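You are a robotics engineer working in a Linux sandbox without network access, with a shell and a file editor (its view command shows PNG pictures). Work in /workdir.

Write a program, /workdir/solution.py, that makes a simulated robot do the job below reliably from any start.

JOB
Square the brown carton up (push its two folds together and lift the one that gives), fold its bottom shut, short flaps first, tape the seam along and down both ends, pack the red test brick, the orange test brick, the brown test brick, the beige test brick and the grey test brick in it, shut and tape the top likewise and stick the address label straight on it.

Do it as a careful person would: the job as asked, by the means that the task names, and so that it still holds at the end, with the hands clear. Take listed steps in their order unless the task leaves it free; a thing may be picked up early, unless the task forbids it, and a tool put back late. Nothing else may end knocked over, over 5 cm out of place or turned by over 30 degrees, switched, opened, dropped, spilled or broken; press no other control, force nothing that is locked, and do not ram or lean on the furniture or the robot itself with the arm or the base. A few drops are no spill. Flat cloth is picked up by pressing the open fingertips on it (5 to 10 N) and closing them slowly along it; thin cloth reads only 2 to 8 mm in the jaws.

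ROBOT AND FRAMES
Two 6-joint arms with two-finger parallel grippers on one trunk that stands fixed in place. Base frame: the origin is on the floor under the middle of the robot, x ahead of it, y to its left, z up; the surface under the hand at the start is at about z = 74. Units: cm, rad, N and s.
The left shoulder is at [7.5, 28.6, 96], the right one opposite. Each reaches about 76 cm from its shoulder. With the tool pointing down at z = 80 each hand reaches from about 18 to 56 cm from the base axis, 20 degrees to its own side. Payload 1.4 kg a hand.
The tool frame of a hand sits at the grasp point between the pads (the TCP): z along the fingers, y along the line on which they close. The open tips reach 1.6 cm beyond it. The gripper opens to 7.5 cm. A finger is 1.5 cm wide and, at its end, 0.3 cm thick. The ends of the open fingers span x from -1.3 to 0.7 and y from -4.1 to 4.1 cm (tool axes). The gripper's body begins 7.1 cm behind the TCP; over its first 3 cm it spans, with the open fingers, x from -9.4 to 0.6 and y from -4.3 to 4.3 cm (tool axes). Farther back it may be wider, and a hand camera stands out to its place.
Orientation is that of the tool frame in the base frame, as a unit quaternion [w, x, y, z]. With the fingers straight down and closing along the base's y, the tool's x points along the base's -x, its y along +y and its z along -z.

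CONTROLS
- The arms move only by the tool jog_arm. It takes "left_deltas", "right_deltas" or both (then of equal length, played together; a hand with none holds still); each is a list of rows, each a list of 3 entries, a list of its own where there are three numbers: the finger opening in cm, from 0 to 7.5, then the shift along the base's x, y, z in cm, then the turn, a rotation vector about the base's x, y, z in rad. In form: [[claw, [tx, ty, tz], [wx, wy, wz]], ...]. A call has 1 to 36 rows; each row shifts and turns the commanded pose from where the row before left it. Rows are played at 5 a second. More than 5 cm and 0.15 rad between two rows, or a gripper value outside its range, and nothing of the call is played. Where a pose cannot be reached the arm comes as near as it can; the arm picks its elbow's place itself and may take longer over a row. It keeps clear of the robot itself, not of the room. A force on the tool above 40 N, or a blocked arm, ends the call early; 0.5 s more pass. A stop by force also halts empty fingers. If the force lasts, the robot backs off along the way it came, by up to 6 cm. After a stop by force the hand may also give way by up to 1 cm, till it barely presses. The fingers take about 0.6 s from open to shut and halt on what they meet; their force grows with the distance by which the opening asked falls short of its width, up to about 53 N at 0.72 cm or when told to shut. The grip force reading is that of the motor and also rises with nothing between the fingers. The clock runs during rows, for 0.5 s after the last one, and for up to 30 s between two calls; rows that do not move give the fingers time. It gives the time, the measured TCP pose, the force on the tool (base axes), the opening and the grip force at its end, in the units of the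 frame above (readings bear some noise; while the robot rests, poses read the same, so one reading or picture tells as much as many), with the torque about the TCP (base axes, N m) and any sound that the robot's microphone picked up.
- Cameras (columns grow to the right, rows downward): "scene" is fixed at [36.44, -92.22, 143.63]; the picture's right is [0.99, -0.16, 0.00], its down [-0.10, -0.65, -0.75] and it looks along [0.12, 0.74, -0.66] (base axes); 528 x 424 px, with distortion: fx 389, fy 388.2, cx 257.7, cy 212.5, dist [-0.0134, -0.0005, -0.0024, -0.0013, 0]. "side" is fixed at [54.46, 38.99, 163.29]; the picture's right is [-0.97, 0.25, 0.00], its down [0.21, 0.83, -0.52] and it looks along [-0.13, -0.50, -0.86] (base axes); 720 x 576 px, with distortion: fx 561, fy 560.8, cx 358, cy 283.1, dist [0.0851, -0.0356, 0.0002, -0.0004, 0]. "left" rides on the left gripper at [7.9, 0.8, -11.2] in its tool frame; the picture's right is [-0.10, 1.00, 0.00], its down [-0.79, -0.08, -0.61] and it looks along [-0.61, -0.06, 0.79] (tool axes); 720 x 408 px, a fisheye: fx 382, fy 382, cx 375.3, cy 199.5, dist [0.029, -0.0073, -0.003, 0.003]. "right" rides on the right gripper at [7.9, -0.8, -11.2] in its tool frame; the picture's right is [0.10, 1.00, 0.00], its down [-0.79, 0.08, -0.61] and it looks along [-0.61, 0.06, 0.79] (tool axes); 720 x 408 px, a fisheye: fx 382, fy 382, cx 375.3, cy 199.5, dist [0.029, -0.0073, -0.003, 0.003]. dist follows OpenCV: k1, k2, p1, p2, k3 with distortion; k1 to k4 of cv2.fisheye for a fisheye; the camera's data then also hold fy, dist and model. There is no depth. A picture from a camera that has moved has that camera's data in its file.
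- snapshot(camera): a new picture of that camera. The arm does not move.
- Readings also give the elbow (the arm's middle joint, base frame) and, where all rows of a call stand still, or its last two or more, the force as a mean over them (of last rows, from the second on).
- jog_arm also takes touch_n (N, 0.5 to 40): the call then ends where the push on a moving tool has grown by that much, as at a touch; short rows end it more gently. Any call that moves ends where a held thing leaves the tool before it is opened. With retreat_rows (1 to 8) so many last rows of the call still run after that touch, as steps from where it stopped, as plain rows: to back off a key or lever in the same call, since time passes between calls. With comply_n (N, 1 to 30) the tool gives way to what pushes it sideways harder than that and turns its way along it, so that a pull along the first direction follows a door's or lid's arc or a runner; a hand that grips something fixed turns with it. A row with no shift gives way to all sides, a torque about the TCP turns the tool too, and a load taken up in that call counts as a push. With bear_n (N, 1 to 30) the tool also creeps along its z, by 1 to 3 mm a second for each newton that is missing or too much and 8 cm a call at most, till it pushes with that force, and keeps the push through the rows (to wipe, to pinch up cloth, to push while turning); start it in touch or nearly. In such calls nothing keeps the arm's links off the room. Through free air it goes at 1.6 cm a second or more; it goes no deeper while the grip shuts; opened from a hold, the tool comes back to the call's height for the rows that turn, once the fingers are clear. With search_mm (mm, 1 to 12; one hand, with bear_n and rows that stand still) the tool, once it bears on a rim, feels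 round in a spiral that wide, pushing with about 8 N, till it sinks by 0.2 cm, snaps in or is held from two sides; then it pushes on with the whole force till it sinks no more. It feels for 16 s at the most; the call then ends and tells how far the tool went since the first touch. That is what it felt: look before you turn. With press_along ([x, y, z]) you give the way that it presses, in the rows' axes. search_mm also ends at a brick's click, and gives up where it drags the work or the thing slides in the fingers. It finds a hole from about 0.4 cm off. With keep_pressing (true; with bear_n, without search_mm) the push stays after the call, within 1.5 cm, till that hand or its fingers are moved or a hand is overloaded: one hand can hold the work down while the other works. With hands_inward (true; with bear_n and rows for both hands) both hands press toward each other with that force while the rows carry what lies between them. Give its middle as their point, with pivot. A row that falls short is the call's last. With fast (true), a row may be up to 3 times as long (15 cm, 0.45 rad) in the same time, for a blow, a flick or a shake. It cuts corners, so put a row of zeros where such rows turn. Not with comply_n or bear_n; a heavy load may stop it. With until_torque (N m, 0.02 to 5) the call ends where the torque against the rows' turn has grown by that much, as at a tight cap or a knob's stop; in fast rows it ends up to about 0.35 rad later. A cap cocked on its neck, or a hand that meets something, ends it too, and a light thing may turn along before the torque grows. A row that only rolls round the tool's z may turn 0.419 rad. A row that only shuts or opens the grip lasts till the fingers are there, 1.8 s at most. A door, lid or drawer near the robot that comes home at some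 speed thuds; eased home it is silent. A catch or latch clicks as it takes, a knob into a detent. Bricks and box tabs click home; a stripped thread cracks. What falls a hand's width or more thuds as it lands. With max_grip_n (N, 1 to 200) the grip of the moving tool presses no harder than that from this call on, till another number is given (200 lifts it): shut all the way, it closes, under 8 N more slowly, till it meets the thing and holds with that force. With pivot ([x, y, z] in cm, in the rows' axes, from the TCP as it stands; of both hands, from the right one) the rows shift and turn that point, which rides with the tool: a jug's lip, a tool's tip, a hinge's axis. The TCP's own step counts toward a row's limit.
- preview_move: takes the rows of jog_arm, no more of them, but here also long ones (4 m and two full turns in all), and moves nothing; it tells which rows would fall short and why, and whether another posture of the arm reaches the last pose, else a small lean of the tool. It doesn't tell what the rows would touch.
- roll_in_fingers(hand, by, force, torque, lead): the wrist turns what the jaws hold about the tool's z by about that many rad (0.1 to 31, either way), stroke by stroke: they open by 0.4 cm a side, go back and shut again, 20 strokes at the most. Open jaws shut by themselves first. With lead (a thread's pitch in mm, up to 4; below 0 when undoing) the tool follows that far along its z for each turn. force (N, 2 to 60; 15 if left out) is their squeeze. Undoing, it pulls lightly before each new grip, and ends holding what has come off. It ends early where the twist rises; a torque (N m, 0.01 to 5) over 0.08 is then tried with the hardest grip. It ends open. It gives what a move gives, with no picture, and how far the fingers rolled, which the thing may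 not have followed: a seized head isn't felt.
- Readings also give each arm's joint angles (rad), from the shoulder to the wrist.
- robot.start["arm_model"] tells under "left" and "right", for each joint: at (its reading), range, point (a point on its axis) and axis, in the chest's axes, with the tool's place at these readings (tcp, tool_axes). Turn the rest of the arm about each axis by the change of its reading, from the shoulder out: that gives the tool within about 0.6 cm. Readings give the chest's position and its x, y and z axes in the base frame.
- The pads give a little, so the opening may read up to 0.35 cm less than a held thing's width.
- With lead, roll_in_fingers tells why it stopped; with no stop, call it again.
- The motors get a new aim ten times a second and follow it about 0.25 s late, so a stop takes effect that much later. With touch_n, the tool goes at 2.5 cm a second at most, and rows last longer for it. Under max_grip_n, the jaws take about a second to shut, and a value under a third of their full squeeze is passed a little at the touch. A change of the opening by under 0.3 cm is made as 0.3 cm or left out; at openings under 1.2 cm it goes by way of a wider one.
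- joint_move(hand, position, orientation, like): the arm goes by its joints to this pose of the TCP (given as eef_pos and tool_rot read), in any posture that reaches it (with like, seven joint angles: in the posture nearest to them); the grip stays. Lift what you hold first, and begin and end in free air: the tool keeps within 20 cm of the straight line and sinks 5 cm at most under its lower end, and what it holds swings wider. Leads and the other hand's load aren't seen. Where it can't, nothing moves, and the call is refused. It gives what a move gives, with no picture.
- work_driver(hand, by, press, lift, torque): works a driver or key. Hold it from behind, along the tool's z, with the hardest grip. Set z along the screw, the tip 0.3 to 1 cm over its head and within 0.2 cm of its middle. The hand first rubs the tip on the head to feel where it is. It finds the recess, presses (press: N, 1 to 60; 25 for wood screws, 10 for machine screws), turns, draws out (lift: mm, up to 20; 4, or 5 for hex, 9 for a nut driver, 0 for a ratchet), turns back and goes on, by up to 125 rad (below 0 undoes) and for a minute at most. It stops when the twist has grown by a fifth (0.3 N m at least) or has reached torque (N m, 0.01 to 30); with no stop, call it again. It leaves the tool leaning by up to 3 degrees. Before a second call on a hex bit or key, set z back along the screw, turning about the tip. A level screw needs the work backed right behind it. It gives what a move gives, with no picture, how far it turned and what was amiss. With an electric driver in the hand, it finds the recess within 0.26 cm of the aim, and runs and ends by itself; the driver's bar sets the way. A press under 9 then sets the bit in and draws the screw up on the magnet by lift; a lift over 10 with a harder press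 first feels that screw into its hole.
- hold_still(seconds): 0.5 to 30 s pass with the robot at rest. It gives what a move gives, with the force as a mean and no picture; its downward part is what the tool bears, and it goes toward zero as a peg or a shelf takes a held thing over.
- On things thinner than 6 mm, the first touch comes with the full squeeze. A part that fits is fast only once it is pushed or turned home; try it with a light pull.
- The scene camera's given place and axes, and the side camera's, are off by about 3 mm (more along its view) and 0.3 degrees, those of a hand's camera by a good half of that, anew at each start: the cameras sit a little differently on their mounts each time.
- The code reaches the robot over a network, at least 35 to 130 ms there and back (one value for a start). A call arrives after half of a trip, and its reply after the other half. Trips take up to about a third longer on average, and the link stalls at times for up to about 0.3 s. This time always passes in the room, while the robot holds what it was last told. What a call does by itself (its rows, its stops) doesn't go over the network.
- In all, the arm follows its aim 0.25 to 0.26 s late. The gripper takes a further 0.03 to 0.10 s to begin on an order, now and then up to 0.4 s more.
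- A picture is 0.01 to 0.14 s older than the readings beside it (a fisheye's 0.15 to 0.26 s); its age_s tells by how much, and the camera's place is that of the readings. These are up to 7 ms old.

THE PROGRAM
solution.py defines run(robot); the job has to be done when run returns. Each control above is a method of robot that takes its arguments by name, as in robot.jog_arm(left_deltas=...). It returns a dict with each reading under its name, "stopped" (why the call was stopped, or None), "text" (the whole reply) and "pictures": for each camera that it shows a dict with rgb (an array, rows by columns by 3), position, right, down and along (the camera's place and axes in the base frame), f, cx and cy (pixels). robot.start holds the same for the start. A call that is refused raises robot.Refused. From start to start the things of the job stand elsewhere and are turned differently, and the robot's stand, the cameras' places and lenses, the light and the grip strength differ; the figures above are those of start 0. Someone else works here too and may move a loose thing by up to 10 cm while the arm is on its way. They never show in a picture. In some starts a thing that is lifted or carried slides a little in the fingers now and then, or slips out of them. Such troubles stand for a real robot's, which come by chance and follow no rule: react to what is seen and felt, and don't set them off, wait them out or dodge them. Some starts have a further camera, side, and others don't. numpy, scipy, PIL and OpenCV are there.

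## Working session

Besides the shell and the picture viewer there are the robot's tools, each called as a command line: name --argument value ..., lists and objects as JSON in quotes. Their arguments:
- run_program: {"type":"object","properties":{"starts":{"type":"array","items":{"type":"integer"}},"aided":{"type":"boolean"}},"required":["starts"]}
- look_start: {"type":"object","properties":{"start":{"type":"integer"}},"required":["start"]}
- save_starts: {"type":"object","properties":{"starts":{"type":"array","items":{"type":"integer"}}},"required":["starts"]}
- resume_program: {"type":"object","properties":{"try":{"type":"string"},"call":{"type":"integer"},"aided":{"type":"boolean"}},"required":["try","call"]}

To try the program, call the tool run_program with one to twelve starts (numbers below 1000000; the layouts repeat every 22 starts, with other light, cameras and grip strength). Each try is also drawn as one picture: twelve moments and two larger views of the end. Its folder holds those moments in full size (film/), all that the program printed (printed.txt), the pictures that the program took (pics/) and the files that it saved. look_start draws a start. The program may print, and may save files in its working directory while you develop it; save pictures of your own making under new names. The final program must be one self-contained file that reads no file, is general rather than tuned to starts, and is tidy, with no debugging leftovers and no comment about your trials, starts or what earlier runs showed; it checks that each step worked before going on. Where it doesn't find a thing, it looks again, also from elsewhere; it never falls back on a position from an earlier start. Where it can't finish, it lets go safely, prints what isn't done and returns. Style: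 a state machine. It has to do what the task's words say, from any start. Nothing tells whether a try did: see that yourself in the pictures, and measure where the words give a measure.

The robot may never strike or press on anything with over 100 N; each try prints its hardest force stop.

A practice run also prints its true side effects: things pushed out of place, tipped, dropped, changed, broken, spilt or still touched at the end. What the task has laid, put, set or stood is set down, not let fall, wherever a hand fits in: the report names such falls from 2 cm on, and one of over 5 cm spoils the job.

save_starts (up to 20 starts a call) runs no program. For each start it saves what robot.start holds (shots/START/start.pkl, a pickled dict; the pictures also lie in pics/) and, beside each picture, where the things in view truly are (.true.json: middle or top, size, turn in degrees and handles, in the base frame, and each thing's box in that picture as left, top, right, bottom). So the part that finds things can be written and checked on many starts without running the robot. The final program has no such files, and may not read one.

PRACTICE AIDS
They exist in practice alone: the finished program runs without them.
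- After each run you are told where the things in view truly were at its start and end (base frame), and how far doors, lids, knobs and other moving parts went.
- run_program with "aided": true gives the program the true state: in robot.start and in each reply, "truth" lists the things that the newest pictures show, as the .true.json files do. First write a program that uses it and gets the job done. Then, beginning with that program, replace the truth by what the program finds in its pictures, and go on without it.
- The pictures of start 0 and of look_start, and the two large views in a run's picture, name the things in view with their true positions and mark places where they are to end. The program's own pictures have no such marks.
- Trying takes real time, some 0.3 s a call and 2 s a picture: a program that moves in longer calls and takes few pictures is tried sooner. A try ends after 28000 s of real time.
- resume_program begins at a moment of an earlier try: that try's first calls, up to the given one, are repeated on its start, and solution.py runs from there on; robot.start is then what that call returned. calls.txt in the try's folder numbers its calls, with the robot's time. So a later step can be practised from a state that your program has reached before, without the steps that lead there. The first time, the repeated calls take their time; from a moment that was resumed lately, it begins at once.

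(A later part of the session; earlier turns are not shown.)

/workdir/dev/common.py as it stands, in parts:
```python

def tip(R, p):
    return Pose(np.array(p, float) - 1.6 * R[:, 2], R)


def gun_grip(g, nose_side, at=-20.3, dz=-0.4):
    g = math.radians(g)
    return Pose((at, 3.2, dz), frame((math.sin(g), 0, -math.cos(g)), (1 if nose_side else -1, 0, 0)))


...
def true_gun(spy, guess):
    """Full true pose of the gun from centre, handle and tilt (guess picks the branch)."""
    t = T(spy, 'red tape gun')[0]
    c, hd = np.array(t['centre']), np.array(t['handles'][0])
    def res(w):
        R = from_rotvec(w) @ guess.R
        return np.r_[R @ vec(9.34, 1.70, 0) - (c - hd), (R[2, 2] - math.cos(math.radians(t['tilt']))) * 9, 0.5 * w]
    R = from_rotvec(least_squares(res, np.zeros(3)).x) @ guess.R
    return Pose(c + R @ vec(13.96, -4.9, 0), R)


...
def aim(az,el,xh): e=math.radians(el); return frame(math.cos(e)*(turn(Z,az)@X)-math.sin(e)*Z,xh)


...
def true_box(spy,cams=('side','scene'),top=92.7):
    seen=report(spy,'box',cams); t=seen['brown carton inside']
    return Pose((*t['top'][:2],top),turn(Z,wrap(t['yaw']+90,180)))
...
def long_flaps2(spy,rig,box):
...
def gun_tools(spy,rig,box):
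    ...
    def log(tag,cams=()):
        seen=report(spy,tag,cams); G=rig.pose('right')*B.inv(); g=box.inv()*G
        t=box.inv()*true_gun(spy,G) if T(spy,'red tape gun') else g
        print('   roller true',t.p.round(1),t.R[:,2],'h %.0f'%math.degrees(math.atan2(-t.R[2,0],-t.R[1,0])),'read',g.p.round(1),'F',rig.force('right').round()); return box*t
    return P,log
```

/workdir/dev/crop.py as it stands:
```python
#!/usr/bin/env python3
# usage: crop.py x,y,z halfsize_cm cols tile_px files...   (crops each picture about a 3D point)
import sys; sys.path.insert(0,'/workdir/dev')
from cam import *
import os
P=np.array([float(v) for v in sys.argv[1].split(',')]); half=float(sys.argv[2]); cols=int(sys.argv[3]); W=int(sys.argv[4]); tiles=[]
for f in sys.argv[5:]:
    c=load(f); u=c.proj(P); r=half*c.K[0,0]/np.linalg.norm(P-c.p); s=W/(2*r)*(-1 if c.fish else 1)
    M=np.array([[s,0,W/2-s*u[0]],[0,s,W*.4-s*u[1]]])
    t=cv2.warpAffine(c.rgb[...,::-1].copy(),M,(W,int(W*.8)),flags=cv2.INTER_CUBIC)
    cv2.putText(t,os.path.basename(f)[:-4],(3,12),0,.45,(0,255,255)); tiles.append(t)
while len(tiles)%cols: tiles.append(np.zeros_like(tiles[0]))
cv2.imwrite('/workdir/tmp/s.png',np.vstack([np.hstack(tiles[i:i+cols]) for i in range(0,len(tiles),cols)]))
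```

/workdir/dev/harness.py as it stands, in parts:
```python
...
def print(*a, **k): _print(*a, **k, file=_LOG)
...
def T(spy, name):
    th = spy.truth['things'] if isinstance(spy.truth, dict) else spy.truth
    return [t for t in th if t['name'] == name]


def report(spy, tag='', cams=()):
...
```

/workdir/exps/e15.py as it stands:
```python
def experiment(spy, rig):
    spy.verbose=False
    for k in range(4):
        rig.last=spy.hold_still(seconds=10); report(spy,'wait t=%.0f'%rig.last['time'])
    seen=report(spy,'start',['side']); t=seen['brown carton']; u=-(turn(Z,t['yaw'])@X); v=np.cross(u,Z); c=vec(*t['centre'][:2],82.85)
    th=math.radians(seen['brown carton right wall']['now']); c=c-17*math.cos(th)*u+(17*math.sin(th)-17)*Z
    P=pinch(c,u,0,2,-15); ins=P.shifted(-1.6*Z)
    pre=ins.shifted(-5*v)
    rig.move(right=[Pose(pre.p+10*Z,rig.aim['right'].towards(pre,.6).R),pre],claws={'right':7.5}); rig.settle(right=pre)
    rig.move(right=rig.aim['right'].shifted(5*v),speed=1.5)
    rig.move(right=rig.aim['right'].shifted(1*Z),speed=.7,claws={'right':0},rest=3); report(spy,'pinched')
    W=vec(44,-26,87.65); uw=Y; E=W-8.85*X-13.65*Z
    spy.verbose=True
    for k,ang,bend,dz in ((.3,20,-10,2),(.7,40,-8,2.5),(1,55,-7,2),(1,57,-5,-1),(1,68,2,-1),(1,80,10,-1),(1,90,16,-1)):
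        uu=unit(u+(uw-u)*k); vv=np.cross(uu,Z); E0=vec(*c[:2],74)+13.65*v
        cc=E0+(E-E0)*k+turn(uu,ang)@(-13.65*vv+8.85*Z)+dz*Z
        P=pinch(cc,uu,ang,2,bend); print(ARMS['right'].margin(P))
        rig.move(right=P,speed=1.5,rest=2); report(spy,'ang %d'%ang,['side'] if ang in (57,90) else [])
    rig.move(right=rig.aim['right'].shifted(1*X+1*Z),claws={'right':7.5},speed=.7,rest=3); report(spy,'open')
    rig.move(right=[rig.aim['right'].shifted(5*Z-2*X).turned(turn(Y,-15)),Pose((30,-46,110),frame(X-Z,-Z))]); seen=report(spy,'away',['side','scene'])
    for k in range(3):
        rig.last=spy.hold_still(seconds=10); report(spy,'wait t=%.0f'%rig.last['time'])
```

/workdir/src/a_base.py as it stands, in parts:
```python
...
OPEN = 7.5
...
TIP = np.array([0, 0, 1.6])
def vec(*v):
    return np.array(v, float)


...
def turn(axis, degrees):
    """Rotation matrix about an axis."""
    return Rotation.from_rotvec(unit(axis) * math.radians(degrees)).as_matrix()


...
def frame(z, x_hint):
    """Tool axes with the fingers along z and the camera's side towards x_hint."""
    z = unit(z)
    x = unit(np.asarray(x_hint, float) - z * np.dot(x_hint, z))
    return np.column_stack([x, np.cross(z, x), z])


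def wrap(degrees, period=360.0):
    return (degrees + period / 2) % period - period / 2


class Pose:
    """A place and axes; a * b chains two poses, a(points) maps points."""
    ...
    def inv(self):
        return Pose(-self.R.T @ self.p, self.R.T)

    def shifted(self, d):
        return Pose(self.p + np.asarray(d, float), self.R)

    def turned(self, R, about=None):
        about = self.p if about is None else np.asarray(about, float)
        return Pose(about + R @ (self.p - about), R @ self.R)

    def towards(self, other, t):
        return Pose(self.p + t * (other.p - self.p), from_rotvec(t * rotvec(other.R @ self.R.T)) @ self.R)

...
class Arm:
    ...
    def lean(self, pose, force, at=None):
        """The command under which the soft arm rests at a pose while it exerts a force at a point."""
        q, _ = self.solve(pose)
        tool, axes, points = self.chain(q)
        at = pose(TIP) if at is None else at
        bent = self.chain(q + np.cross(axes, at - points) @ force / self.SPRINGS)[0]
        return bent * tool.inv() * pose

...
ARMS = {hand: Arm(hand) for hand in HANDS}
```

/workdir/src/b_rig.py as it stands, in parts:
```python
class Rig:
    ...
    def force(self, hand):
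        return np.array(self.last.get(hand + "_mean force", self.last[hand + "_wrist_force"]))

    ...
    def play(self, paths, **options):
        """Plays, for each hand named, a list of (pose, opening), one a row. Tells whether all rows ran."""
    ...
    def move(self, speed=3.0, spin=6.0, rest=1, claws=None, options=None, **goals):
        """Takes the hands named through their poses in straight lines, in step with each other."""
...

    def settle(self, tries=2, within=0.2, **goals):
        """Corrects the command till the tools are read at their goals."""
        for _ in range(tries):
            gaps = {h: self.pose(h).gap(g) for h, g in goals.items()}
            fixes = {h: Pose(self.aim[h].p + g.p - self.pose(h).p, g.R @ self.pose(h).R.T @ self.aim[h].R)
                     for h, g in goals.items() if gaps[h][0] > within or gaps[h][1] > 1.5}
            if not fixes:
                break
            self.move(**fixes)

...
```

```bash
cd /workdir && cat >> src/a_base.py <<'E'


def tip(R, point):
    """The tool pose with these axes whose fingertips are at a point."""
    return Pose(np.asarray(point, float) - R @ TIP, R)


def heading(azimuth, dip, camera=-Z):
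    """Tool axes with the fingers pointing along an azimuth and so many degrees below the horizon."""
    return frame(turn(Z, azimuth) @ turn(Y, dip) @ X, camera)


def plumb(ahead, left):
    """Tool axes with the camera to the left and the fingers pointing down, swung ahead and left by so many degrees."""
    return turn(Y, -ahead) @ turn(X, left) @ frame(-Z, Y)
E
cat > src/e_job.py <<'E'


LENGTH, WIDTH, WALL, FLAP = 24.7, 17.7, 10.1, 8.6  # the carton's outside
SHORT, LONG = 12.2, 8.7  # from the middle to the hinges of the short and the long flaps


def on_flap(out, angle, radius, lift=0.0):
    """A point over a flap's outer face and that face's normal, in the frame of the carton's upper opening.

    out is the way that the flap's wall faces; angle is 0 for an open flap and 90 for a shut one."""
    hinge = LONG * out if out[0] else SHORT * out - 0.4 * Z
    fold = turn(np.cross(out, Z), angle)
    return hinge + fold @ (radius * Z + lift * out), fold @ out


class Job:
    def __init__(self, robot, rig):
        self.robot, self.rig = robot, rig

    def at(self, hand, R, point, force=(0, 0, 0)):
        """The command that holds the fingertips at a point of the carton, pushing with a force."""
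        return ARMS[hand].lean(self.box * tip(R, point), self.box.R @ vec(*force))

    def poke(self, hand, side, angle, push=0.0, lift=0.5):
        """The closed fingertips on the short flap at the left (side 1) or the right (side -1)."""
        point, normal = on_flap(side * Y, angle, 6.5, lift)
        if hand == "left":
            R = heading(-75, np.interp(angle, [0, 90], [28, 38]))
        elif side < 0:
            R = plumb(np.interp(angle, [0, 90, 148], [32, 18, 10]), np.interp(angle, [0, 90, 148], [5, -22, -32]))
        else:
            R = plumb(np.interp(angle, [40, 90, 148], [25, 18, 10]), np.interp(angle, [40, 90, 148], [-18, -5, 8]))
        return self.at(hand, R, point, -push * normal)

    def short_flaps(self, deepest=148, wait=8):
        rig = self.rig
        ready = {"left": self.poke("left", 1, 0, lift=3), "right": self.poke("right", -1, 0, lift=3)}
        rig.move(**{h: [p.shifted(6 * Z), p] for h, p in ready.items()}, claws={"left": 0, "right": 0})
        self.note("ready", ["scene"])
        sweep = ((0, 0), (15, 3), (30, 4), (50, 4), (70, 4), (92, 4))
        rig.move(left=[self.poke("left", 1, a, f) for a, f in sweep],
                 right=[self.poke("right", -1, a, f) for a, f in sweep], speed=1)
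        self.note("both", ["scene"])
        rig.move(right=[self.poke("right", -1, a, 4) for a in (110, 125, deepest)], speed=1)
        rig.last = self.robot.hold_still(seconds=wait)
        self.note("right over", ["scene"])
        rig.move(right=[self.poke("right", -1, a) for a in (120, 90, 65)],
                 left=[self.poke("left", 1, a) for a in (70, 45, 25)], speed=1.5)
        self.note("released")
        back = self.at("left", heading(-75, 20), (0, 13, -6))
        rig.move(left=[self.poke("left", 1, 0, lift=5), back.shifted(2 * self.box.R[:, 1]), back])
        rig.move(right=[self.poke("right", 1, 40, lift=5), self.poke("right", 1, 40)])
        rig.move(right=[self.poke("right", 1, a, 4) for a in (65, 90, 110, 125, deepest)], speed=1)
        rig.last = self.robot.hold_still(seconds=wait)
        self.note("left over", ["scene"])
        rig.move(right=[self.poke("right", 1, a) for a in (120, 90, 65)], speed=1.5)
        rig.move(right=rig.aim["right"].shifted(8 * Z), left=back.shifted(6 * self.box.R[:, 1] + 6 * Z))
        self.note("done", ["scene"])
E
sed -i 's#\$(ls src/c_\*.py 2>/dev/null)#$(ls src/[c-z]_*.py)#' dev/x
python3 - <<'E'
import re
s=open('/workdir/dev/common.py').read()
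s=s.replace('''def tip(R, p):
    return Pose(np.array(p, float) - 1.6 * R[:, 2], R)
''','''def make_job(spy,rig):
    job=Job(spy,rig); job.note=lambda tag,cams=(): report(spy,tag,cams); spy.verbose=False
    return job
''')
open('/workdir/dev/common.py','w').write(s)
E
dev/x 42 237 <<'E'
def experiment(spy, rig):
    job=make_job(spy,rig); job.box=box=true_box(spy,top=84.5); print(box.p)
    job.short_flaps(130,20)
    job.box=box=true_box(spy,top=84.5); print(box.p)
    long_flaps2(spy,rig,box)
E
```

```text
built e42
```

resume_program --try "042_start4" --call 237 --aided true

```text
start 4: the program crashed; ended at 671 s after 20 calls; force stops 1, the hardest at 40 N; side effects: none; picture: runs/044_start4/film.png
truly, at the start (base frame, cm): brown carton middle [47.0, -11.5, 74.2], turned -90.0 degrees; test brick middle [41.1, 32.6, 75.6], turned -29.0 degrees; brown carton inside top [42.5, -11.5, 82.8], turned -90.0 degrees; test brick middle [56.7, 25.4, 75.6], turned 179.0 degrees; test brick middle [41.7, 8.1, 75.6], turned 173.0 degrees; test brick middle [36.0, 24.0, 75.6], turned 2.0 degrees; test brick middle [38.1, 16.0, 75.6], turned 20.0 degrees; address label middle [58.5, 13.0, 81.5], turned -90.0 degrees; brown carton left bottom flap middle [38.0, -8.0, 74.9], turned to 0.0 degrees (shut 90.0, open 0.0); brown carton front bottom flap middle [37.6, -11.5, 74.2], turned to 0.0 degrees (shut 90.0, open 0.0); brown carton left wall middle [47.0, -8.0, 74.9], turned to 2.0 degrees (shut 90.0, open 0.0); brown carton back bottom flap middle [37.6, -28.5, 75.2], turned to 0.0 degrees (shut 90.0, open 0.0); brown carton right bottom flap middle [38.0, -32.0, 74.5], turned to -0.0 degrees (shut 90.0, open 0.0); brown carton left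 top flap middle [56.0, -8.0, 74.9], turned to 0.0 degrees (shut 90.0, open 0.0); brown carton back wall middle [47.0, -28.5, 75.2], turned to 178.0 degrees (shut 90.0, open 0.0); label feeder middle [61.1, 13.0, 77.7], turned -90.0 degrees
truly, at the end (base frame, cm): brown carton middle [49.3, -24.4, 79.2], turned -73.0 degrees; test brick middle [41.1, 32.6, 75.6], turned -29.0 degrees; test brick middle [56.7, 25.4, 75.6], turned 179.0 degrees; test brick middle [41.7, 8.1, 75.6], turned 173.0 degrees; test brick middle [36.0, 24.0, 75.6], turned 2.0 degrees; test brick middle [38.1, 16.0, 75.6], turned 20.0 degrees; address label middle [58.5, 13.0, 81.5], turned -90.0 degrees; brown carton left wall middle [37.5, -15.5, 79.2], turned to 88.4 degrees (shut 90.0, open 0.0); brown carton left top flap middle [38.8, -19.6, 84.2], turned to 86.0 degrees (shut 90.0, open 0.0); brown carton back top flap middle [32.9, -29.9, 88.6], turned to 1.1 degrees (shut 90.0, open 0.0); brown carton front top flap middle [49.2, -24.4, 88.6], turned to 1.4 degrees (shut 90.0, open 0.0); brown carton left bottom flap middle [38.8, -19.6, 74.5], turned to 89.7 degrees (shut 90.0, open 0.0); brown carton right top flap middle [43.2, -34.8, 84.6], turned to 80.4 degrees (shut 90.0, open 0.0); brown carton back wall middle [32.8, -29.9, 79.2], turned to 91.6 degrees (shut 90.0, open 0.0); brown carton front bottom flap middle [45.1, -25.7, 74.2], turned to 90.0 degrees (shut 90.0, open 0.0); brown carton back bottom flap middle [36.9, -28.7, 74.2], turned to 90.0 degrees (shut 90.0, open 0.0)
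truly, parts that move: brown carton left bottom flap turns from 90 (shut) to 0 (open) degrees: 0 at the start, 0 to 89.9 on the way, 89.7 at the end; brown carton front bottom flap turns from 90 (shut) to 0 (open) degrees: 0 at the start, 0 to 90.2 on the way, 90 at the end; brown carton left wall turns from 90 (shut) to 0 (open) degrees: 2 at the start, 2 to 88.4 on the way, 88.4 at the end; brown carton back bottom flap turns from 90 (shut) to 0 (open) degrees: 0 at the start, 0 to 90 on the way, 90 at the end; brown carton right bottom flap turns from 90 (shut) to 0 (open) degrees: -0 at the start, -0 to 89.9 on the way, 89.8 at the end; brown carton left top flap turns from 90 (shut) to 0 (open) degrees: 0 at the start, 0 to 142 on the way, 86 at the end; brown carton back wall turns from 90 (shut) to 0 (open) degrees: 178 at the start, 91.6 to 178 on the way, 91.6 at the end; brown carton back top flap turns from 90 (shut) to 0 (open) degrees: 1.1 at the start, 1.1 to 1.1 on the way, 1.1 at the end
Traceback (most recent call last):
  File "solution.py", line 455, in run
    experiment(spy, rig)
    ~~~~~~~~~~^^^^^^^^^^
  File "solution.py", line 591, in experiment
    job.box=box=true_box(spy,top=84.5); print(box.p)
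                ~~~~~~~~^^^^^^^^^^^^^^
  File "solution.py", line 511, in true_box
    seen=report(spy,'box',cams); t=seen['brown carton inside']
                                   ~~~~^^^^^^^^^^^^^^^^^^^^^^^
KeyError: 'brown carton inside'
```

```bash
cd /workdir && dev/o 240 | sed -E 's/(kbf|fbf|lbf|rbf|kw|lw|rw) -?[0-9]+; //g; s/; pe gun.*//' | grep -v fingers; d=$(dev/l)/pics; dev/crop.py 42,-28,86 22 4 320 $(ls $d/*scene.png | tail -7 | head -5) $(ls $d/*side.png | tail -3)
```

```text
   TRUE box ktf 1; ftf 1; ltf -0; rtf 0; carton [49.2, -25.5, 79.2] yaw -72.0 tilt 90
[ 40.9 -28.2  84.5]
   TRUE ready ktf 1; ftf 1; ltf -0; rtf 0; carton [49.2, -25.5, 79.2] yaw -72.0 tilt 90
   TRUE both ktf 1; ftf 1; ltf 104; rtf 95; carton [49.0, -24.8, 79.2] yaw -72.0 tilt 90
   TRUE right over ltf 121; rtf 133; carton [49.0, -24.8, 79.2] yaw -72.0 tilt 90
   TRUE released ktf 1; ftf 1; ltf 72; rtf 81; carton [49.0, -24.8, 79.2] yaw -72.0 tilt 90
#248 t640 jog l p[ 35.4 -12.5  79.6] F[-0.  0.  3.] w0.00 stopped in row 10 (left hand): the force on the tool passed its limit at 40 N (the readings are from after the stop); the commanded pose is now the measured one
   TRUE left over ktf 1; ftf 1; ltf 142; rtf 80; carton [49.0, -24.6, 79.2] yaw -72.0 tilt 90
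   TRUE done ktf 1; ftf 1; ltf 86; rtf 80; carton [49.3, -24.4, 79.2] yaw -73.0 tilt 90
   TRUE box ktf 1; ftf 1; ltf 86; rtf 80; carton [49.3, -24.4, 79.2] yaw -73.0 tilt 90
```

View /workdir/tmp/s.png

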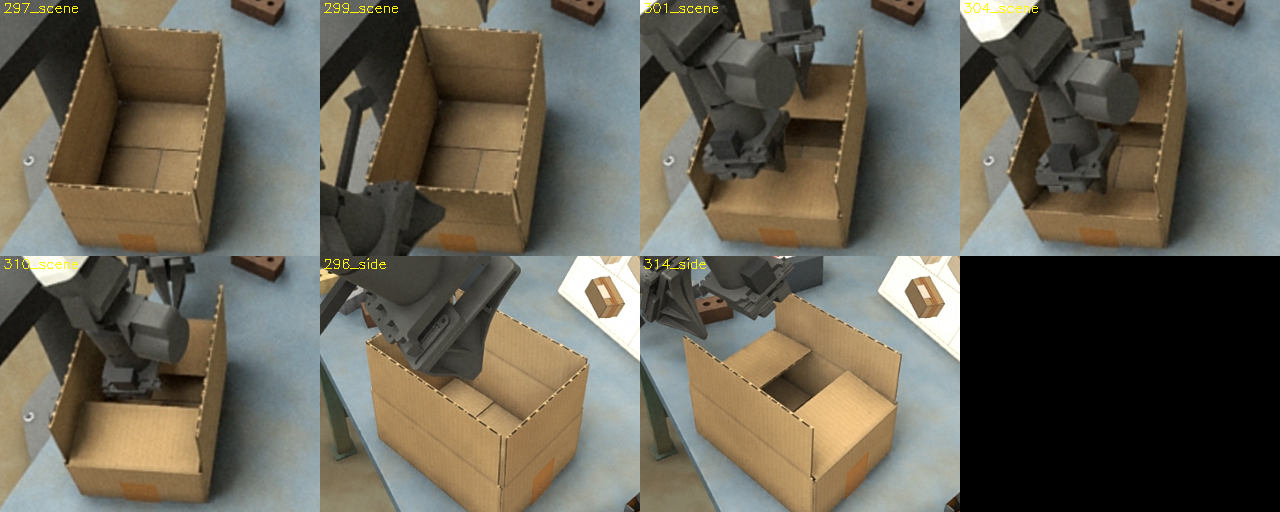

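```bash
cd /workdir && tail -4 runs/044*/calls.txt | cut -c1-100; dev/x 44 256 <<'E'
def experiment(spy, rig):
    job=make_job(spy,rig); job.box=box=Pose((41.1,-27.2,84.5),turn(Z,17))
    long_flaps2(spy,rig,box)
E
```

```text
254 670.7 s jog_arm
255 670.8 s snapshot
256 671.0 s snapshot
257 671.1 s snapshot
built e43
```

resume_program --try "044_start4" --call 256 --aided true

```text
start 4: the program ran to its end; ended at 710 s after 19 calls; force stops 1, the hardest at 40 N; side effects: carton back top is still touched; picture: runs/045_start4/film.png
truly, at the start (base frame, cm): brown carton middle [47.0, -11.5, 74.2], turned -90.0 degrees; test brick middle [41.1, 32.6, 75.6], turned -29.0 degrees; brown carton inside top [42.5, -11.5, 82.8], turned -90.0 degrees; test brick middle [56.7, 25.4, 75.6], turned 179.0 degrees; test brick middle [41.7, 8.1, 75.6], turned 173.0 degrees; test brick middle [36.0, 24.0, 75.6], turned 2.0 degrees; test brick middle [38.1, 16.0, 75.6], turned 20.0 degrees; address label middle [58.5, 13.0, 81.5], turned -90.0 degrees; brown carton left bottom flap middle [38.0, -8.0, 74.9], turned to 0.0 degrees (shut 90.0, open 0.0); brown carton front bottom flap middle [37.6, -11.5, 74.2], turned to 0.0 degrees (shut 90.0, open 0.0); brown carton left wall middle [47.0, -8.0, 74.9], turned to 2.0 degrees (shut 90.0, open 0.0); brown carton back bottom flap middle [37.6, -28.5, 75.2], turned to 0.0 degrees (shut 90.0, open 0.0); brown carton right bottom flap middle [38.0, -32.0, 74.5], turned to -0.0 degrees (shut 90.0, open 0.0); brown carton left top flap middle [56.0, -8.0, 74.9], turned to 0.0 degrees (shut 90.0, open 0.0); brown carton back wall middle [47.0, -28.5, 75.2], turned to 178.0 degrees (shut 90.0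, open 0.0); label feeder middle [61.1, 13.0, 77.7], turned -90.0 degrees
truly, at the end (base frame, cm): brown carton middle [52.6, -22.2, 79.2], turned -68.0 degrees; test brick middle [41.1, 32.6, 75.6], turned -29.0 degrees; test brick middle [56.7, 25.4, 75.6], turned 179.0 degrees; test brick middle [41.7, 8.1, 75.6], turned 173.0 degrees; test brick middle [36.0, 24.0, 75.6], turned 2.0 degrees; test brick middle [38.1, 16.0, 75.6], turned 20.0 degrees; address label middle [58.5, 13.0, 81.5], turned -90.0 degrees; brown carton left top flap middle [41.4, -18.1, 84.0], turned to 89.5 degrees (shut 90.0, open 0.0); brown carton back top flap middle [40.3, -26.8, 84.7], turned to 84.5 degrees (shut 90.0, open 0.0); brown carton left wall middle [39.9, -14.0, 79.2], turned to 90.9 degrees (shut 90.0, open 0.0); brown carton front top flap middle [49.9, -23.3, 87.6], turned to 41.1 degrees (shut 90.0, open 0.0); brown carton left bottom flap middle [41.4, -18.1, 74.5], turned to 89.7 degrees (shut 90.0, open 0.0); brown carton back wall middle [36.4, -28.5, 79.2], turned to 89.1 degrees (shut 90.0, open 0.0); brown carton back bottom flap middle [40.4, -26.8, 74.2], turned to 90.0 degrees (shut 90.0, open 0.0); brown carton right top flap middle [47.5, -32.6, 84.0], turned to 89.3 degrees (shut 90.0, open 0.0); brown carton front bottom flap middle [48.6, -23.8, 74.2], turned to 90.0 degrees (shut 90.0, open 0.0)
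truly, parts that move: brown carton left bottom flap turns from 90 (shut) to 0 (open) degrees: 0 at the start, 0 to 89.9 on the way, 89.7 at the end; brown carton front bottom flap turns from 90 (shut) to 0 (open) degrees: 0 at the start, 0 to 90.2 on the way, 90 at the end; brown carton left wall turns from 90 (shut) to 0 (open) degrees: 2 at the start, 2 to 91 on the way, 90.9 at the end; brown carton back bottom flap turns from 90 (shut) to 0 (open) degrees: 0 at the start, 0 to 90 on the way, 90 at the end; brown carton right bottom flap turns from 90 (shut) to 0 (open) degrees: -0 at the start, -0 to 89.9 on the way, 89.8 at the end; brown carton left top flap turns from 90 (shut) to 0 (open) degrees: 0 at the start, 0 to 142 on the way, 89.5 at the end; brown carton back wall turns from 90 (shut) to 0 (open) degrees: 178 at the start, 89 to 178 on the way, 89.1 at the end; brown carton back top flap turns from 90 (shut) to 0 (open) degrees: 1.1 at the start, 1.1 to 90.3 on the way, 84.5 at the end
```

```bash
cd /workdir && dev/o 240 | sed -E 's/(kbf|fbf|lbf|rbf|kw|lw|rw) -?[0-9]+; //g; s/; pe gun.*//' | grep -v fingers; d=$(dev/l)/pics; dev/crop.py 42,-28,86 22 4 320 $(ls $d/*side.png | tail -4)
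```

```text
   TRUE ready ktf 1; ftf 1; ltf 86; rtf 80; carton [49.3, -24.4, 79.2] yaw -73.0 tilt 90
   TRUE in ktf 1; ftf 1; ltf 86; rtf 80; carton [49.3, -24.4, 79.2] yaw -73.0 tilt 90
   TRUE pinched ktf 1; ftf -2; ltf 86; rtf 80; carton [49.2, -24.4, 79.2] yaw -73.0 tilt 90
   TRUE near 1 ktf 21; ftf 0; ltf 86; rtf 82; carton [50.6, -23.9, 79.2] yaw -70.0 tilt 90
   TRUE near 2 ktf 38; ftf 3; ltf 88; rtf 85; carton [53.2, -22.4, 79.2] yaw -68.0 tilt 90
   TRUE near 3 ktf 86; ftf 2; ltf 90; rtf 89; carton [52.9, -22.6, 79.3] yaw -68.0 tilt 90
   TRUE far 72 ktf 90; ftf 75; ltf 90; rtf 90; carton [52.3, -22.3, 79.7] yaw -67.0 tilt 92
   TRUE far 45 ktf 90; ftf 45; ltf 90; rtf 90; carton [52.0, -22.2, 79.3] yaw -67.0 tilt 90
   TRUE opened ktf 90; ftf 56; ltf 90; rtf 90; carton [52.0, -22.2, 79.3] yaw -67.0 tilt 90
   TRUE pressed 60 ktf 90; ftf 41; ltf 90; rtf 90; carton [52.0, -22.2, 79.3] yaw -67.0 tilt 90
   TRUE pressed 75 ktf 90; ftf 41; ltf 90; rtf 90; carton [52.0, -22.2, 79.3] yaw -67.0 tilt 90
   TRUE pressed 90 ktf 90; ftf 41; ltf 90; rtf 90; carton [52.0, -22.2, 79.2] yaw -67.0 tilt 90
#272 t707 jog l p[ 38.8 -19.5  87.5] F[-0.  1. 12.] w4.00 stopped in row 6 (left hand): the arm was blocked (hand on something outside); the commanded pose is now the measured one
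   TRUE pressed 90 ktf 84; ftf 41; ltf 90; rtf 89; carton [52.6, -22.2, 79.2] yaw -68.0 tilt 90
   TRUE held ktf 84; ftf 41; ltf 90; rtf 89; carton [52.6, -22.2, 79.2] yaw -68.0 tilt 90
```

View /workdir/tmp/s.png

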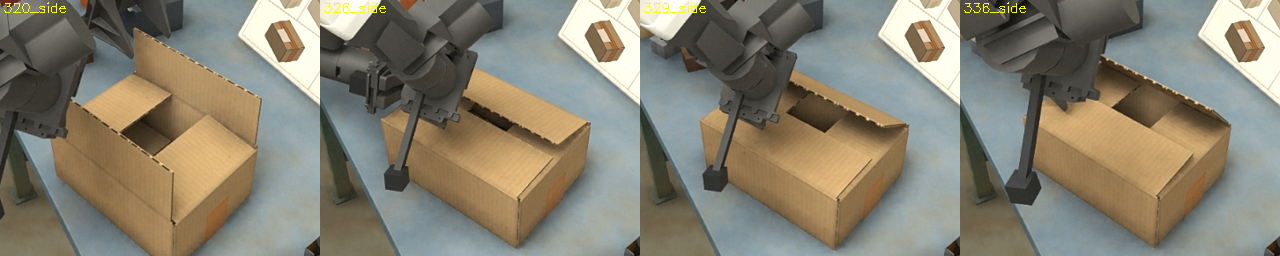

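```bash
cd /workdir
cat > src/e_job.py <<'E'


LENGTH, WIDTH, WALL, FLAP = 24.7, 17.7, 10.1, 8.6  # the carton's outside
SHORT, LONG = 12.2, 8.7  # from the middle to the hinges of the short and the long flaps
ROLLER = 1.2
GUN_WEIGHT = 5.0


def on_flap(out, angle, radius, lift=0.0):
    """A point over a flap's outer face and that face's normal, in the frame of the carton's upper opening.

    out is the way that the flap's wall faces; angle is 0 for an open flap and 90 for a shut one."""
    hinge = LONG * out if out[0] else SHORT * out - 0.4 * Z
    fold = turn(np.cross(out, Z), angle)
    return hinge + fold @ (radius * Z + lift * out), fold @ out


def yaw_of(pose):
    return math.degrees(math.atan2(pose.R[1, 0], pose.R[0, 0]))


def level(point, yaw):
    return Pose(point, turn(Z, yaw))


class Job:
    def __init__(self, robot, rig):
        self.robot, self.rig = robot, rig

    def at(self, hand, R, point, force=(0, 0, 0)):
        """The command that holds the fingertips at a point of the carton, pushing with a force."""
        return ARMS[hand].lean(self.box * tip(R, point), self.box.R @ vec(*force))

    # ---- standing the carton up

    def tip_up(self, lying, depth, bend):
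        """Pinches the upper flap of the lying carton and stands the carton on its far end at the work place.

        lying is the middle of its walls, and depth is how far the far end lies from there."""
        rig = self.rig

        def pinch(middle, angle, bent):
            walls = middle * Pose(R=turn(Y, angle))
            return walls * Pose((-WALL / 2, 0, LONG), turn(Y, -bent)) * Pose((-6.8, 0, 0), frame(X, -Y))

        grip = pinch(lying, 0, -15)
        ahead = grip.shifted(-5 * lying.R[:, 0] - 1.4 * Z)
        rig.move(right=[Pose(ahead.p + 8 * Z, rig.aim["right"].towards(ahead, 0.8).R), ahead], claws={"right": OPEN})
        rig.move(right=grip.shifted(-1.4 * Z), speed=1.5)
        rig.move(right=grip.shifted(-0.5 * Z), speed=0.7, claws={"right": 0}, rest=3)
        self.note("pinched")
        edge_from = lying * Pose((depth, 0, -WIDTH / 2))
        edge_to = self.place * Pose((-WIDTH / 2, 0, 0))
        path = []
        for part, angle, bent, lift in ((0.25, 20, -10, 2), (0.65, 40, -8, 2.5), (1, 55, -7, 2), (1, 57, -5, -0.7),
                                        (1, 68, 0.1 * bend, -0.7), (1, 80, 0.6 * bend, -0.7), (1, 90, bend, -0.7)):
            edge = edge_from.towards(edge_to, part).shifted(lift * Z)
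            path.append(pinch(edge * Pose(turn(Y, angle) @ vec(-depth, 0, WIDTH / 2)), angle, bent))
        rig.move(right=path, speed=1.2, spin=4, rest=2)
        self.note("stood")
        rig.grip("right", 5)
        out = path[-1].shifted(-6 * path[-1].R[:, 2]).turned(turn(self.place.R[:, 1], -15))
        rig.move(right=[out, Pose((30, -46, 110), heading(0, 45))])

    # ---- flaps

    def poke(self, hand, side, angle, push=0.0, lift=0.5):
        """The closed fingertips on the short flap at the left (side 1) or the right (side -1)."""
        point, normal = on_flap(side * Y, angle, 6.5, lift)
        if hand == "left":
            R = heading(-75, np.interp(angle, [0, 90], [28, 38]))
        elif side < 0:
            R = plumb(np.interp(angle, [0, 90, 148], [32, 18, 10]), np.interp(angle, [0, 90, 148], [5, -22, -32]))
        else:
            R = plumb(np.interp(angle, [40, 90, 148], [25, 18, 10]), np.interp(angle, [40, 90, 148], [-18, -5, 8]))
        return self.at(hand, R, point, -push * normal)

    def short_flaps(self, deepest):
        rig = self.rig
        ready = {"left": self.poke("left", 1, 0, lift=3), "right": self.poke("right", -1, 0, lift=3)}
        rig.move(**{h: [p.shifted(6 * Z), p] for h, p in ready.items()}, claws={"left": 0, "right": 0})
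        sweep = ((0, 0), (15, 3), (30, 4), (50, 4), (70, 4), (88, 3))
        rig.move(left=[self.poke("left", 1, a, f) for a, f in sweep],
                 right=[self.poke("right", -1, a, f) for a, f in sweep], speed=1)
        self.note("both")
        rig.move(right=[self.poke("right", -1, a, 4) for a in (110, 125, deepest)], speed=1)
        rig.wait(8)
        self.note("right over")
        rig.move(right=[self.poke("right", -1, a) for a in (120, 90, 65)],
                 left=[self.poke("left", 1, a) for a in (70, 45, 25)], speed=1.5)
        back = self.at("left", heading(-75, 35), (0, LENGTH / 2 + 0.5, -3))
        rig.move(left=[self.poke("left", 1, 0, lift=4), back.shifted(2 * self.box.R[:, 1]), back])
        rig.move(right=[self.poke("right", 1, 40, lift=5), self.poke("right", 1, 40)])
        rig.move(right=[self.poke("right", 1, a, 4) for a in (65, 90, 110, 125, deepest)], speed=1)
        rig.wait(8)
        self.note("left over")
        rig.move(right=[self.poke("right", 1, a) for a in (120, 90, 65)], speed=1.5)
        rig.move(right=rig.aim["right"].shifted(8 * Z), left=back.shifted(6 * self.box.R[:, 1] + 8 * Z))

    def on_near(self, across, height, dip, force=(0, 0, 0)):
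        return self.at("right", heading(12, dip), (across, -3, height), force)

    def on_far(self, angle, roll, opening=0.0, radius=7.0, force=(0, 0, 0), along=8.0, dip=20):
        """The left hand with its far finger on the far flap, rolled with it by so much."""
        rolled = turn(-Y, roll)
        point = on_flap(X, angle, radius, 0.17)[0] + along * Y - rolled @ X * max(opening, 0.35) / 2
        return self.at("left", rolled @ heading(-90, dip), point, force)

    def long_flaps(self):
        rig = self.rig
        ready = self.on_far(0, 0, along=15)
        rig.move(right=[self.on_near(-12, 14, 45), self.on_near(-12, 7.3, 45)], left=[ready.shifted(3 * Z), ready],
                 claws={"right": 0, "left": OPEN})
        rig.move(left=self.on_far(0, 0), speed=1.5)
        rig.move(left=self.on_far(0, 0, force=(0, 0, -1)), claws={"left": 0}, rest=3)
        self.note("pinched")
        held = rig.pose("left").inv() * self.box

        def follow():
            moved = rig.pose("left") * held
            shift = rig.pose("left")(TIP) - (self.box * held.inv())(TIP)
            self.box = self.box.turned(turn(Z, wrap(yaw_of(moved) - yaw_of(self.box))), (self.box * held.inv())(TIP)).shifted(shift * [1, 1, 0])
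            self.note("follow %s %.0f" % (self.box.p, yaw_of(self.box)))

        rig.move(right=[self.on_near(-9, 7.3, 45, (2, 0, 0)), self.on_near(-5.5, 6.5, 45, (6, 0, -2))],
                 left=[self.on_far(0, 0, force=(-2, 0, -1)), self.on_far(0, 0, force=(-6, 0, -1))], speed=1, rest=2)
        self.note("near 1")
        rig.move(right=self.on_near(-3, 4, 50, (4, 0, -5)), left=self.on_far(0, 0, force=(-4, 0, -1)), speed=1, rest=2)
        follow()
        rig.move(right=self.on_near(-3, 0.3, 55, (0, 0, -8)), left=self.on_far(0, 0, force=(0, 0, -1)), speed=1, rest=2)
        follow()
        rig.move(left=[self.on_far(a, a + 6, force=(0, 0, -1)) for a in (20, 40, 60, 72)], speed=1, spin=5, rest=15)
        self.note("far 72")
        rig.move(left=[self.on_far(a, a, force=(0, 0, -1)) for a in (58, 45)], speed=1, spin=5)
        rig.play({"left": [(self.on_far(45, roll, w, 7.5, (-1, 0, -1)), w)
                           for roll, w in zip(np.linspace(45, 0, 10), np.linspace(1.5, 6, 10))]})
        self.note("opened")
        for angle, dip, push, w, along in ((45, 24, 0, 6, 4), (60, 28, 4, 5, 4), (75, 33, 5.5, 4, 4), (90, 38, 7, 4, 4), (90, 38, 11, 4, 4)):
            normal = on_flap(X, angle, 0)[1]
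            rig.move(left=self.on_far(angle, 0, w, 7, -push * normal, along, dip).shifted(0.6 * Z), claws={"left": w}, speed=1)
        self.note("pressed")
        rig.move(right=[self.on_near(-5, 6, 50), self.on_near(-10, 12, 50).shifted(-8 * Y)])

    # ---- tape

    def roller(self, along, height, slope, force=(0, 0, 0)):
        """The command for the gun's roller at a point over the seam; slope is the handle's, 90 when upright."""
        nose = -(turn(X, slope) @ Y)
        gun = self.box * Pose((0, along, height), np.column_stack([nose, np.cross(-X, nose), -X]))
        arm = ARMS["right"]
        pose = arm.lean(gun * self.gun_grip, self.box.R @ vec(*force), gun.p)
        return arm.lean(pose, GUN_WEIGHT * Z, gun((-12, 5, 0)))

    def round_edge(self, side, angle, slope, push):
        """The roller on the carton's upper edge at one end; angle is 0 on the top and 90 on the wall."""
        normal = turn(X, -side * angle) @ Z
        _, along, height = vec(0, side * LENGTH / 2, 0.17) + ROLLER * normal
        return self.roller(along, height, slope, -push * normal)

    def tape(self, tail=5.5):
        rig, end = self.rig, LENGTH / 2 + ROLLER

        def straddle(sideways):
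            return self.on_far(90, 0, 4, 7, (0, sideways, -11), 4, 38).shifted(0.6 * Z)

        rig.move(right=[self.roller(-end - 5, 2, 95), self.roller(-end - 2, -tail, 105)])
        rig.move(right=self.roller(-end, -tail, 105), speed=0.7)
        rig.move(right=self.roller(-end, -tail, 105, (0, 4, 0)), left=straddle(-3), speed=0.5, rest=2)
        self.note("on wall", ["scene"])
        rig.move(right=self.roller(-end, 0, 105, (0, 4, 1)), speed=0.4)
        self.note("wall up", ["scene"])
        rig.move(right=[self.round_edge(-1, a, h, f) for a, h, f in ((60, 100, 4), (30, 92, 5), (0, 85, 7))],
                 left=[straddle(-2.5), straddle(-1.5), straddle(0)], speed=0.4, spin=3)
        self.note("edge", ["scene"])
        rig.move(right=self.roller(-3, 1.37, 80, (0, 1, -9)), speed=0.6)
        self.note("half", ["scene"])

        def hold(height, force=(0, 0, 0)):
            return self.at("left", heading(-120, 24), (6.3, 8, height), force)

        rig.move(left=[self.at("left", heading(-90, 38), (0, 5, 2)), hold(3)], speed=1.5)
        rig.move(left=[hold(0.6), hold(0.6, (0, 0, -9))], claws={"left": 0}, speed=1)
        self.note("hold", ["scene"])
        rig.move(right=[self.roller(4, 1.37, 50, (0, 1, -9)), self.roller(10, 1.37, 30, (0, 1, -8))], speed=0.6, spin=3)
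        self.note("top", ["scene"])
        edge = ((0, 25, 6), (30, 22, 4), (60, 20, 4), (90, 18, 4))
        rig.move(right=[self.round_edge(1, a, h, f) for a, h, f in edge],
                 left=[hold(0.6, (0, 3 * a / 90, -9)) for a, _, _ in edge], speed=0.4, spin=3)
        self.note("edge", ["scene"])
        rig.move(right=self.roller(end, -tail, 18, (0, -4, -1)), speed=0.4)
        self.note("down", ["scene"])
        rig.move(right=self.roller(end + 0.3, -tail, 18), left=hold(0.6, (0, 0, -3)), speed=0.5)
        rig.move(left=[hold(5), self.at("left", heading(-110, 20), (12, 26, 12)), Pose((44, 22, 98), heading(-70, 25))])
        self.note("free", ["left"])
        for slope in (45, 60, 72):
            rig.move(right=self.roller(end + 0.3, -tail, slope), speed=1, spin=3)
            self.note("tilt %d" % slope, ["left"])
        rig.move(right=self.roller(end + 6, -tail, 72), speed=0.7)
        self.note("cut", ["left"])
        rig.move(right=self.roller(end + 6, 8, 65))
        self.note("up", ["left"])
E
python3 - <<'E'
s=open('/workdir/src/b_rig.py').read()
s=s.replace('''    def settle(self''','''    def wait(self, seconds):
        self.last = self.robot.hold_still(seconds=seconds)

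    def settle(self''')
open('/workdir/src/b_rig.py','w').write(s)
E
cat >> dev/common.py <<'E'


def gun_true_grip(spy,rig,job):
    job.gun_grip=gun_grip(15,True,at=-19.3)
    rig.move(right=rig.aim['right'].shifted(14*Z)); rig.move(right=job.roller(-20,3,90),spin=5)
    report(spy,'upright',['scene']); t=true_gun(spy,rig.pose('right')*job.gun_grip.inv())
    job.gun_grip=B=t.inv()*rig.pose('right'); spy.extra['B']=(B.p,B.R); print('B',B.p)
def gun_note(spy,rig,job):
    def note(tag,cams=()):
        report(spy,tag,cams); G=rig.pose('right')*job.gun_grip.inv(); g=job.box.inv()*G
        t=job.box.inv()*true_gun(spy,G) if T(spy,'red tape gun') else g
        print('      roller true',t.p.round(1),t.R[:,2],'h %.0f'%math.degrees(math.atan2(-t.R[2,0],-t.R[1,0])),'read',g.p.round(1),'left',(job.box.inv()*rig.pose('left'))(TIP).round(1))
    job.note=note
E
dev/x 16 34 <<'E'
def experiment(spy, rig):
    job=make_job(spy,rig)
    seen=report(spy,'start',['side']); t=seen['brown carton']; u=-(turn(Z,t['yaw'])@X); c=vec(*t['centre'][:2],82.85)
    th=math.radians(seen['brown carton right wall']['now']); c=c-17*math.cos(th)*u+(17*math.sin(th)-17)*Z
    job.place=level((43,-28,74),20)
    job.tip_up(level(c,t['yaw']+90),13.65,16)
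    job.box=true_box(spy); print(job.box.p,yaw_of(job.box))
    job.short_flaps(148)
    job.box=true_box(spy); print(job.box.p,yaw_of(job.box))
    job.long_flaps(); report(spy,'held',['side','scene'])
E
```

```text
built e44
```

resume_program --try "016_start4" --call 34 --aided true

```text
start 4: the program ran to its end; ended at 172 s after 40 calls; force stops 2, the hardest at 40 N; side effects: carton back bottom is still touched; carton front bottom is still touched; picture: runs/046_start4/film.png
truly, at the start (base frame, cm): brown carton middle [47.0, -11.5, 74.2], turned -90.0 degrees; test brick middle [41.1, 32.6, 75.6], turned -29.0 degrees; brown carton inside top [42.5, -11.5, 82.8], turned -90.0 degrees; test brick middle [56.7, 25.4, 75.6], turned 179.0 degrees; test brick middle [41.7, 8.1, 75.6], turned 173.0 degrees; test brick middle [36.0, 24.0, 75.6], turned 2.0 degrees; test brick middle [38.1, 16.0, 75.6], turned 20.0 degrees; address label middle [58.5, 13.0, 81.5], turned -90.0 degrees; brown carton left bottom flap middle [38.0, -8.0, 74.9], turned to 0.0 degrees (shut 90.0, open 0.0); brown carton front bottom flap middle [37.6, -11.5, 74.2], turned to 0.0 degrees (shut 90.0, open 0.0); brown carton left wall middle [47.0, -8.0, 74.9], turned to 2.0 degrees (shut 90.0, open 0.0); brown carton back bottom flap middle [37.6, -28.5, 75.2], turned to 0.0 degrees (shut 90.0, open 0.0); brown carton right bottom flap middle [38.0, -32.0, 74.5], turned to -0.0 degrees (shut 90.0, open 0.0); brown carton left top flap middle [56.0, -8.0, 74.9], turned to 0.0 degrees (shut 90.0, open 0.0); brown carton back wall middle [47.0, -28.5, 75.2], turned to 178.0 degrees (shut 90.0, open 0.0); label feeder middle [61.1, 13.0, 77.7], turned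 -90.0 degrees
truly, at the end (base frame, cm): brown carton middle [33.0, -29.1, 87.6], turned -70.0 degrees; test brick middle [41.1, 32.6, 75.6], turned -29.0 degrees; brown carton inside top [41.2, -26.2, 92.1], turned -70.0 degrees; test brick middle [56.7, 25.4, 75.6], turned 179.0 degrees; test brick middle [41.7, 8.1, 75.6], turned 173.0 degrees; test brick middle [36.0, 24.0, 75.6], turned 2.0 degrees; test brick middle [38.1, 16.0, 75.6], turned 20.0 degrees; address label middle [58.5, 13.0, 81.5], turned -90.0 degrees; brown carton left bottom flap middle [38.6, -19.0, 92.4], turned to 89.3 degrees (shut 90.0, open 0.0); brown carton back bottom flap middle [45.5, -25.0, 93.6], turned to 77.5 degrees (shut 90.0, open 0.0); brown carton front bottom flap middle [37.0, -27.7, 93.4], turned to 80.2 degrees (shut 90.0, open 0.0); brown carton left wall middle [37.2, -14.9, 87.6], turned to 88.9 degrees (shut 90.0, open 0.0); brown carton back wall middle [49.5, -23.6, 87.6], turned to 91.1 degrees (shut 90.0, open 0.0); brown carton right bottom flap middle [44.0, -33.8, 92.4], turned to 89.3 degrees (shut 90.0, open 0.0); brown carton right wall middle [45.3, -37.8, 87.6], turned to 88.9 degrees (shut 90.0, open 0.0); brown carton left top flap middle [37.2, -14.9, 78.7], turned to 0.0 degrees (shut 90.0, open 0.0)
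truly, parts that move: brown carton left bottom flap turns from 90 (shut) to 0 (open) degrees: 0 at the start, 0 to 142.2 on the way, 89.3 at the end; brown carton front bottom flap turns from 90 (shut) to 0 (open) degrees: 0 at the start, -1.5 to 90.3 on the way, 80.2 at the end; brown carton left wall turns from 90 (shut) to 0 (open) degrees: 2 at the start, 2 to 90.9 on the way, 88.9 at the end; brown carton back bottom flap turns from 90 (shut) to 0 (open) degrees: 0 at the start, -9.9 to 90.3 on the way, 77.5 at the end; brown carton right bottom flap turns from 90 (shut) to 0 (open) degrees: -0 at the start, -0 to 147.6 on the way, 89.3 at the end; brown carton left top flap turns from 90 (shut) to 0 (open) degrees: 0 at the start, 0 to 0 on the way, 0 at the end; brown carton back wall turns from 90 (shut) to 0 (open) degrees: 178 at the start, 45 to 178 on the way, 91.1 at the end; brown carton right wall turns from 90 (shut) to 0 (open) degrees: 2 at the start, 2 to 135 on the way, 88.9 at the end
```

```bash
cd /workdir && dev/o 240 | sed -E 's/(ktf|ftf|ltf|rtf|kw|rw) -?[0-9]+; //g; s/; pe gun.*//' | grep -v fingers; d=$(dev/l)/pics; dev/crop.py 42,-28,88 22 4 320 $(ls $d/*side.png | tail -3) $(ls $d/*scene.png | tail -1)
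```

```text
   TRUE start kbf 0; rbf -0; carton [48.3, -22.5, 74.2] yaw -94.0 tilt 0
   TRUE pinched kbf -10; fbf 0; lbf 0; lw 90; rbf -0; carton [47.5, -22.0, 74.5] yaw -94.0 tilt 4
   TRUE stood kbf 10; fbf 0; lbf 0; lw 83; rbf -0; carton [32.7, -29.6, 87.6] yaw -72.0 tilt 90
   TRUE box kbf 1; fbf 0; lbf 0; lw 83; rbf -0; carton [32.1, -29.8, 87.6] yaw -72.0 tilt 90
[ 40.4 -27.1  92.7] 18.0
   TRUE both kbf -2; fbf -2; lbf 94; lw 88; rbf 84; carton [32.7, -29.8, 87.6] yaw -71.0 tilt 90
   TRUE right over kbf -1; fbf -2; lbf 98; lw 88; rbf 148; carton [32.6, -29.8, 87.6] yaw -71.0 tilt 90
   TRUE left over kbf -1; fbf -1; lbf 142; lw 88; rbf 89; carton [32.1, -28.3, 87.6] yaw -73.0 tilt 90
   TRUE box kbf -1; fbf -1; lbf 86; lw 88; rbf 89; carton [32.2, -28.4, 87.6] yaw -73.0 tilt 90
[ 40.5 -25.9  92.7] 17.0
   TRUE pinched kbf -2; fbf -1; lbf 86; lw 88; rbf 89; carton [31.9, -28.5, 87.6] yaw -73.0 tilt 90
   TRUE near 1 kbf -1; fbf 34; lbf 87; lw 89; rbf 89; carton [32.5, -29.1, 87.7] yaw -72.0 tilt 90
   TRUE follow [ 40.54 -25.94  92.7 ] 17 kbf -1; fbf 67; lbf 89; lw 89; rbf 89; carton [32.6, -29.1, 87.6] yaw -72.0 tilt 90
   TRUE follow [ 41.22 -25.71  92.7 ] 18 kbf -1; fbf 90; lbf 90; lw 89; rbf 90; carton [32.7, -29.0, 87.6] yaw -72.0 tilt 90
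   TRUE far 72 kbf 76; fbf 90; lbf 90; lw 90; rbf 90; carton [32.9, -28.9, 87.6] yaw -72.0 tilt 90
   TRUE opened kbf 48; fbf 90; lbf 90; lw 90; rbf 90; carton [33.0, -28.9, 87.6] yaw -72.0 tilt 90
#71 t169 jog l p[ 40.2 -22.5  96.4] F[-0.  2.  0.] w4.01 stopped in row 5 (left hand): the arm was blocked (hand on something outside); the commanded pose is now the measured one
   TRUE pressed kbf 79; fbf 88; lbf 90; lw 89; rbf 90; carton [33.3, -29.0, 87.6] yaw -70.0 tilt 90
   TRUE held kbf 78; fbf 80; lbf 89; lw 89; rbf 89; carton [33.0, -29.1, 87.6] yaw -70.0 tilt 90
```

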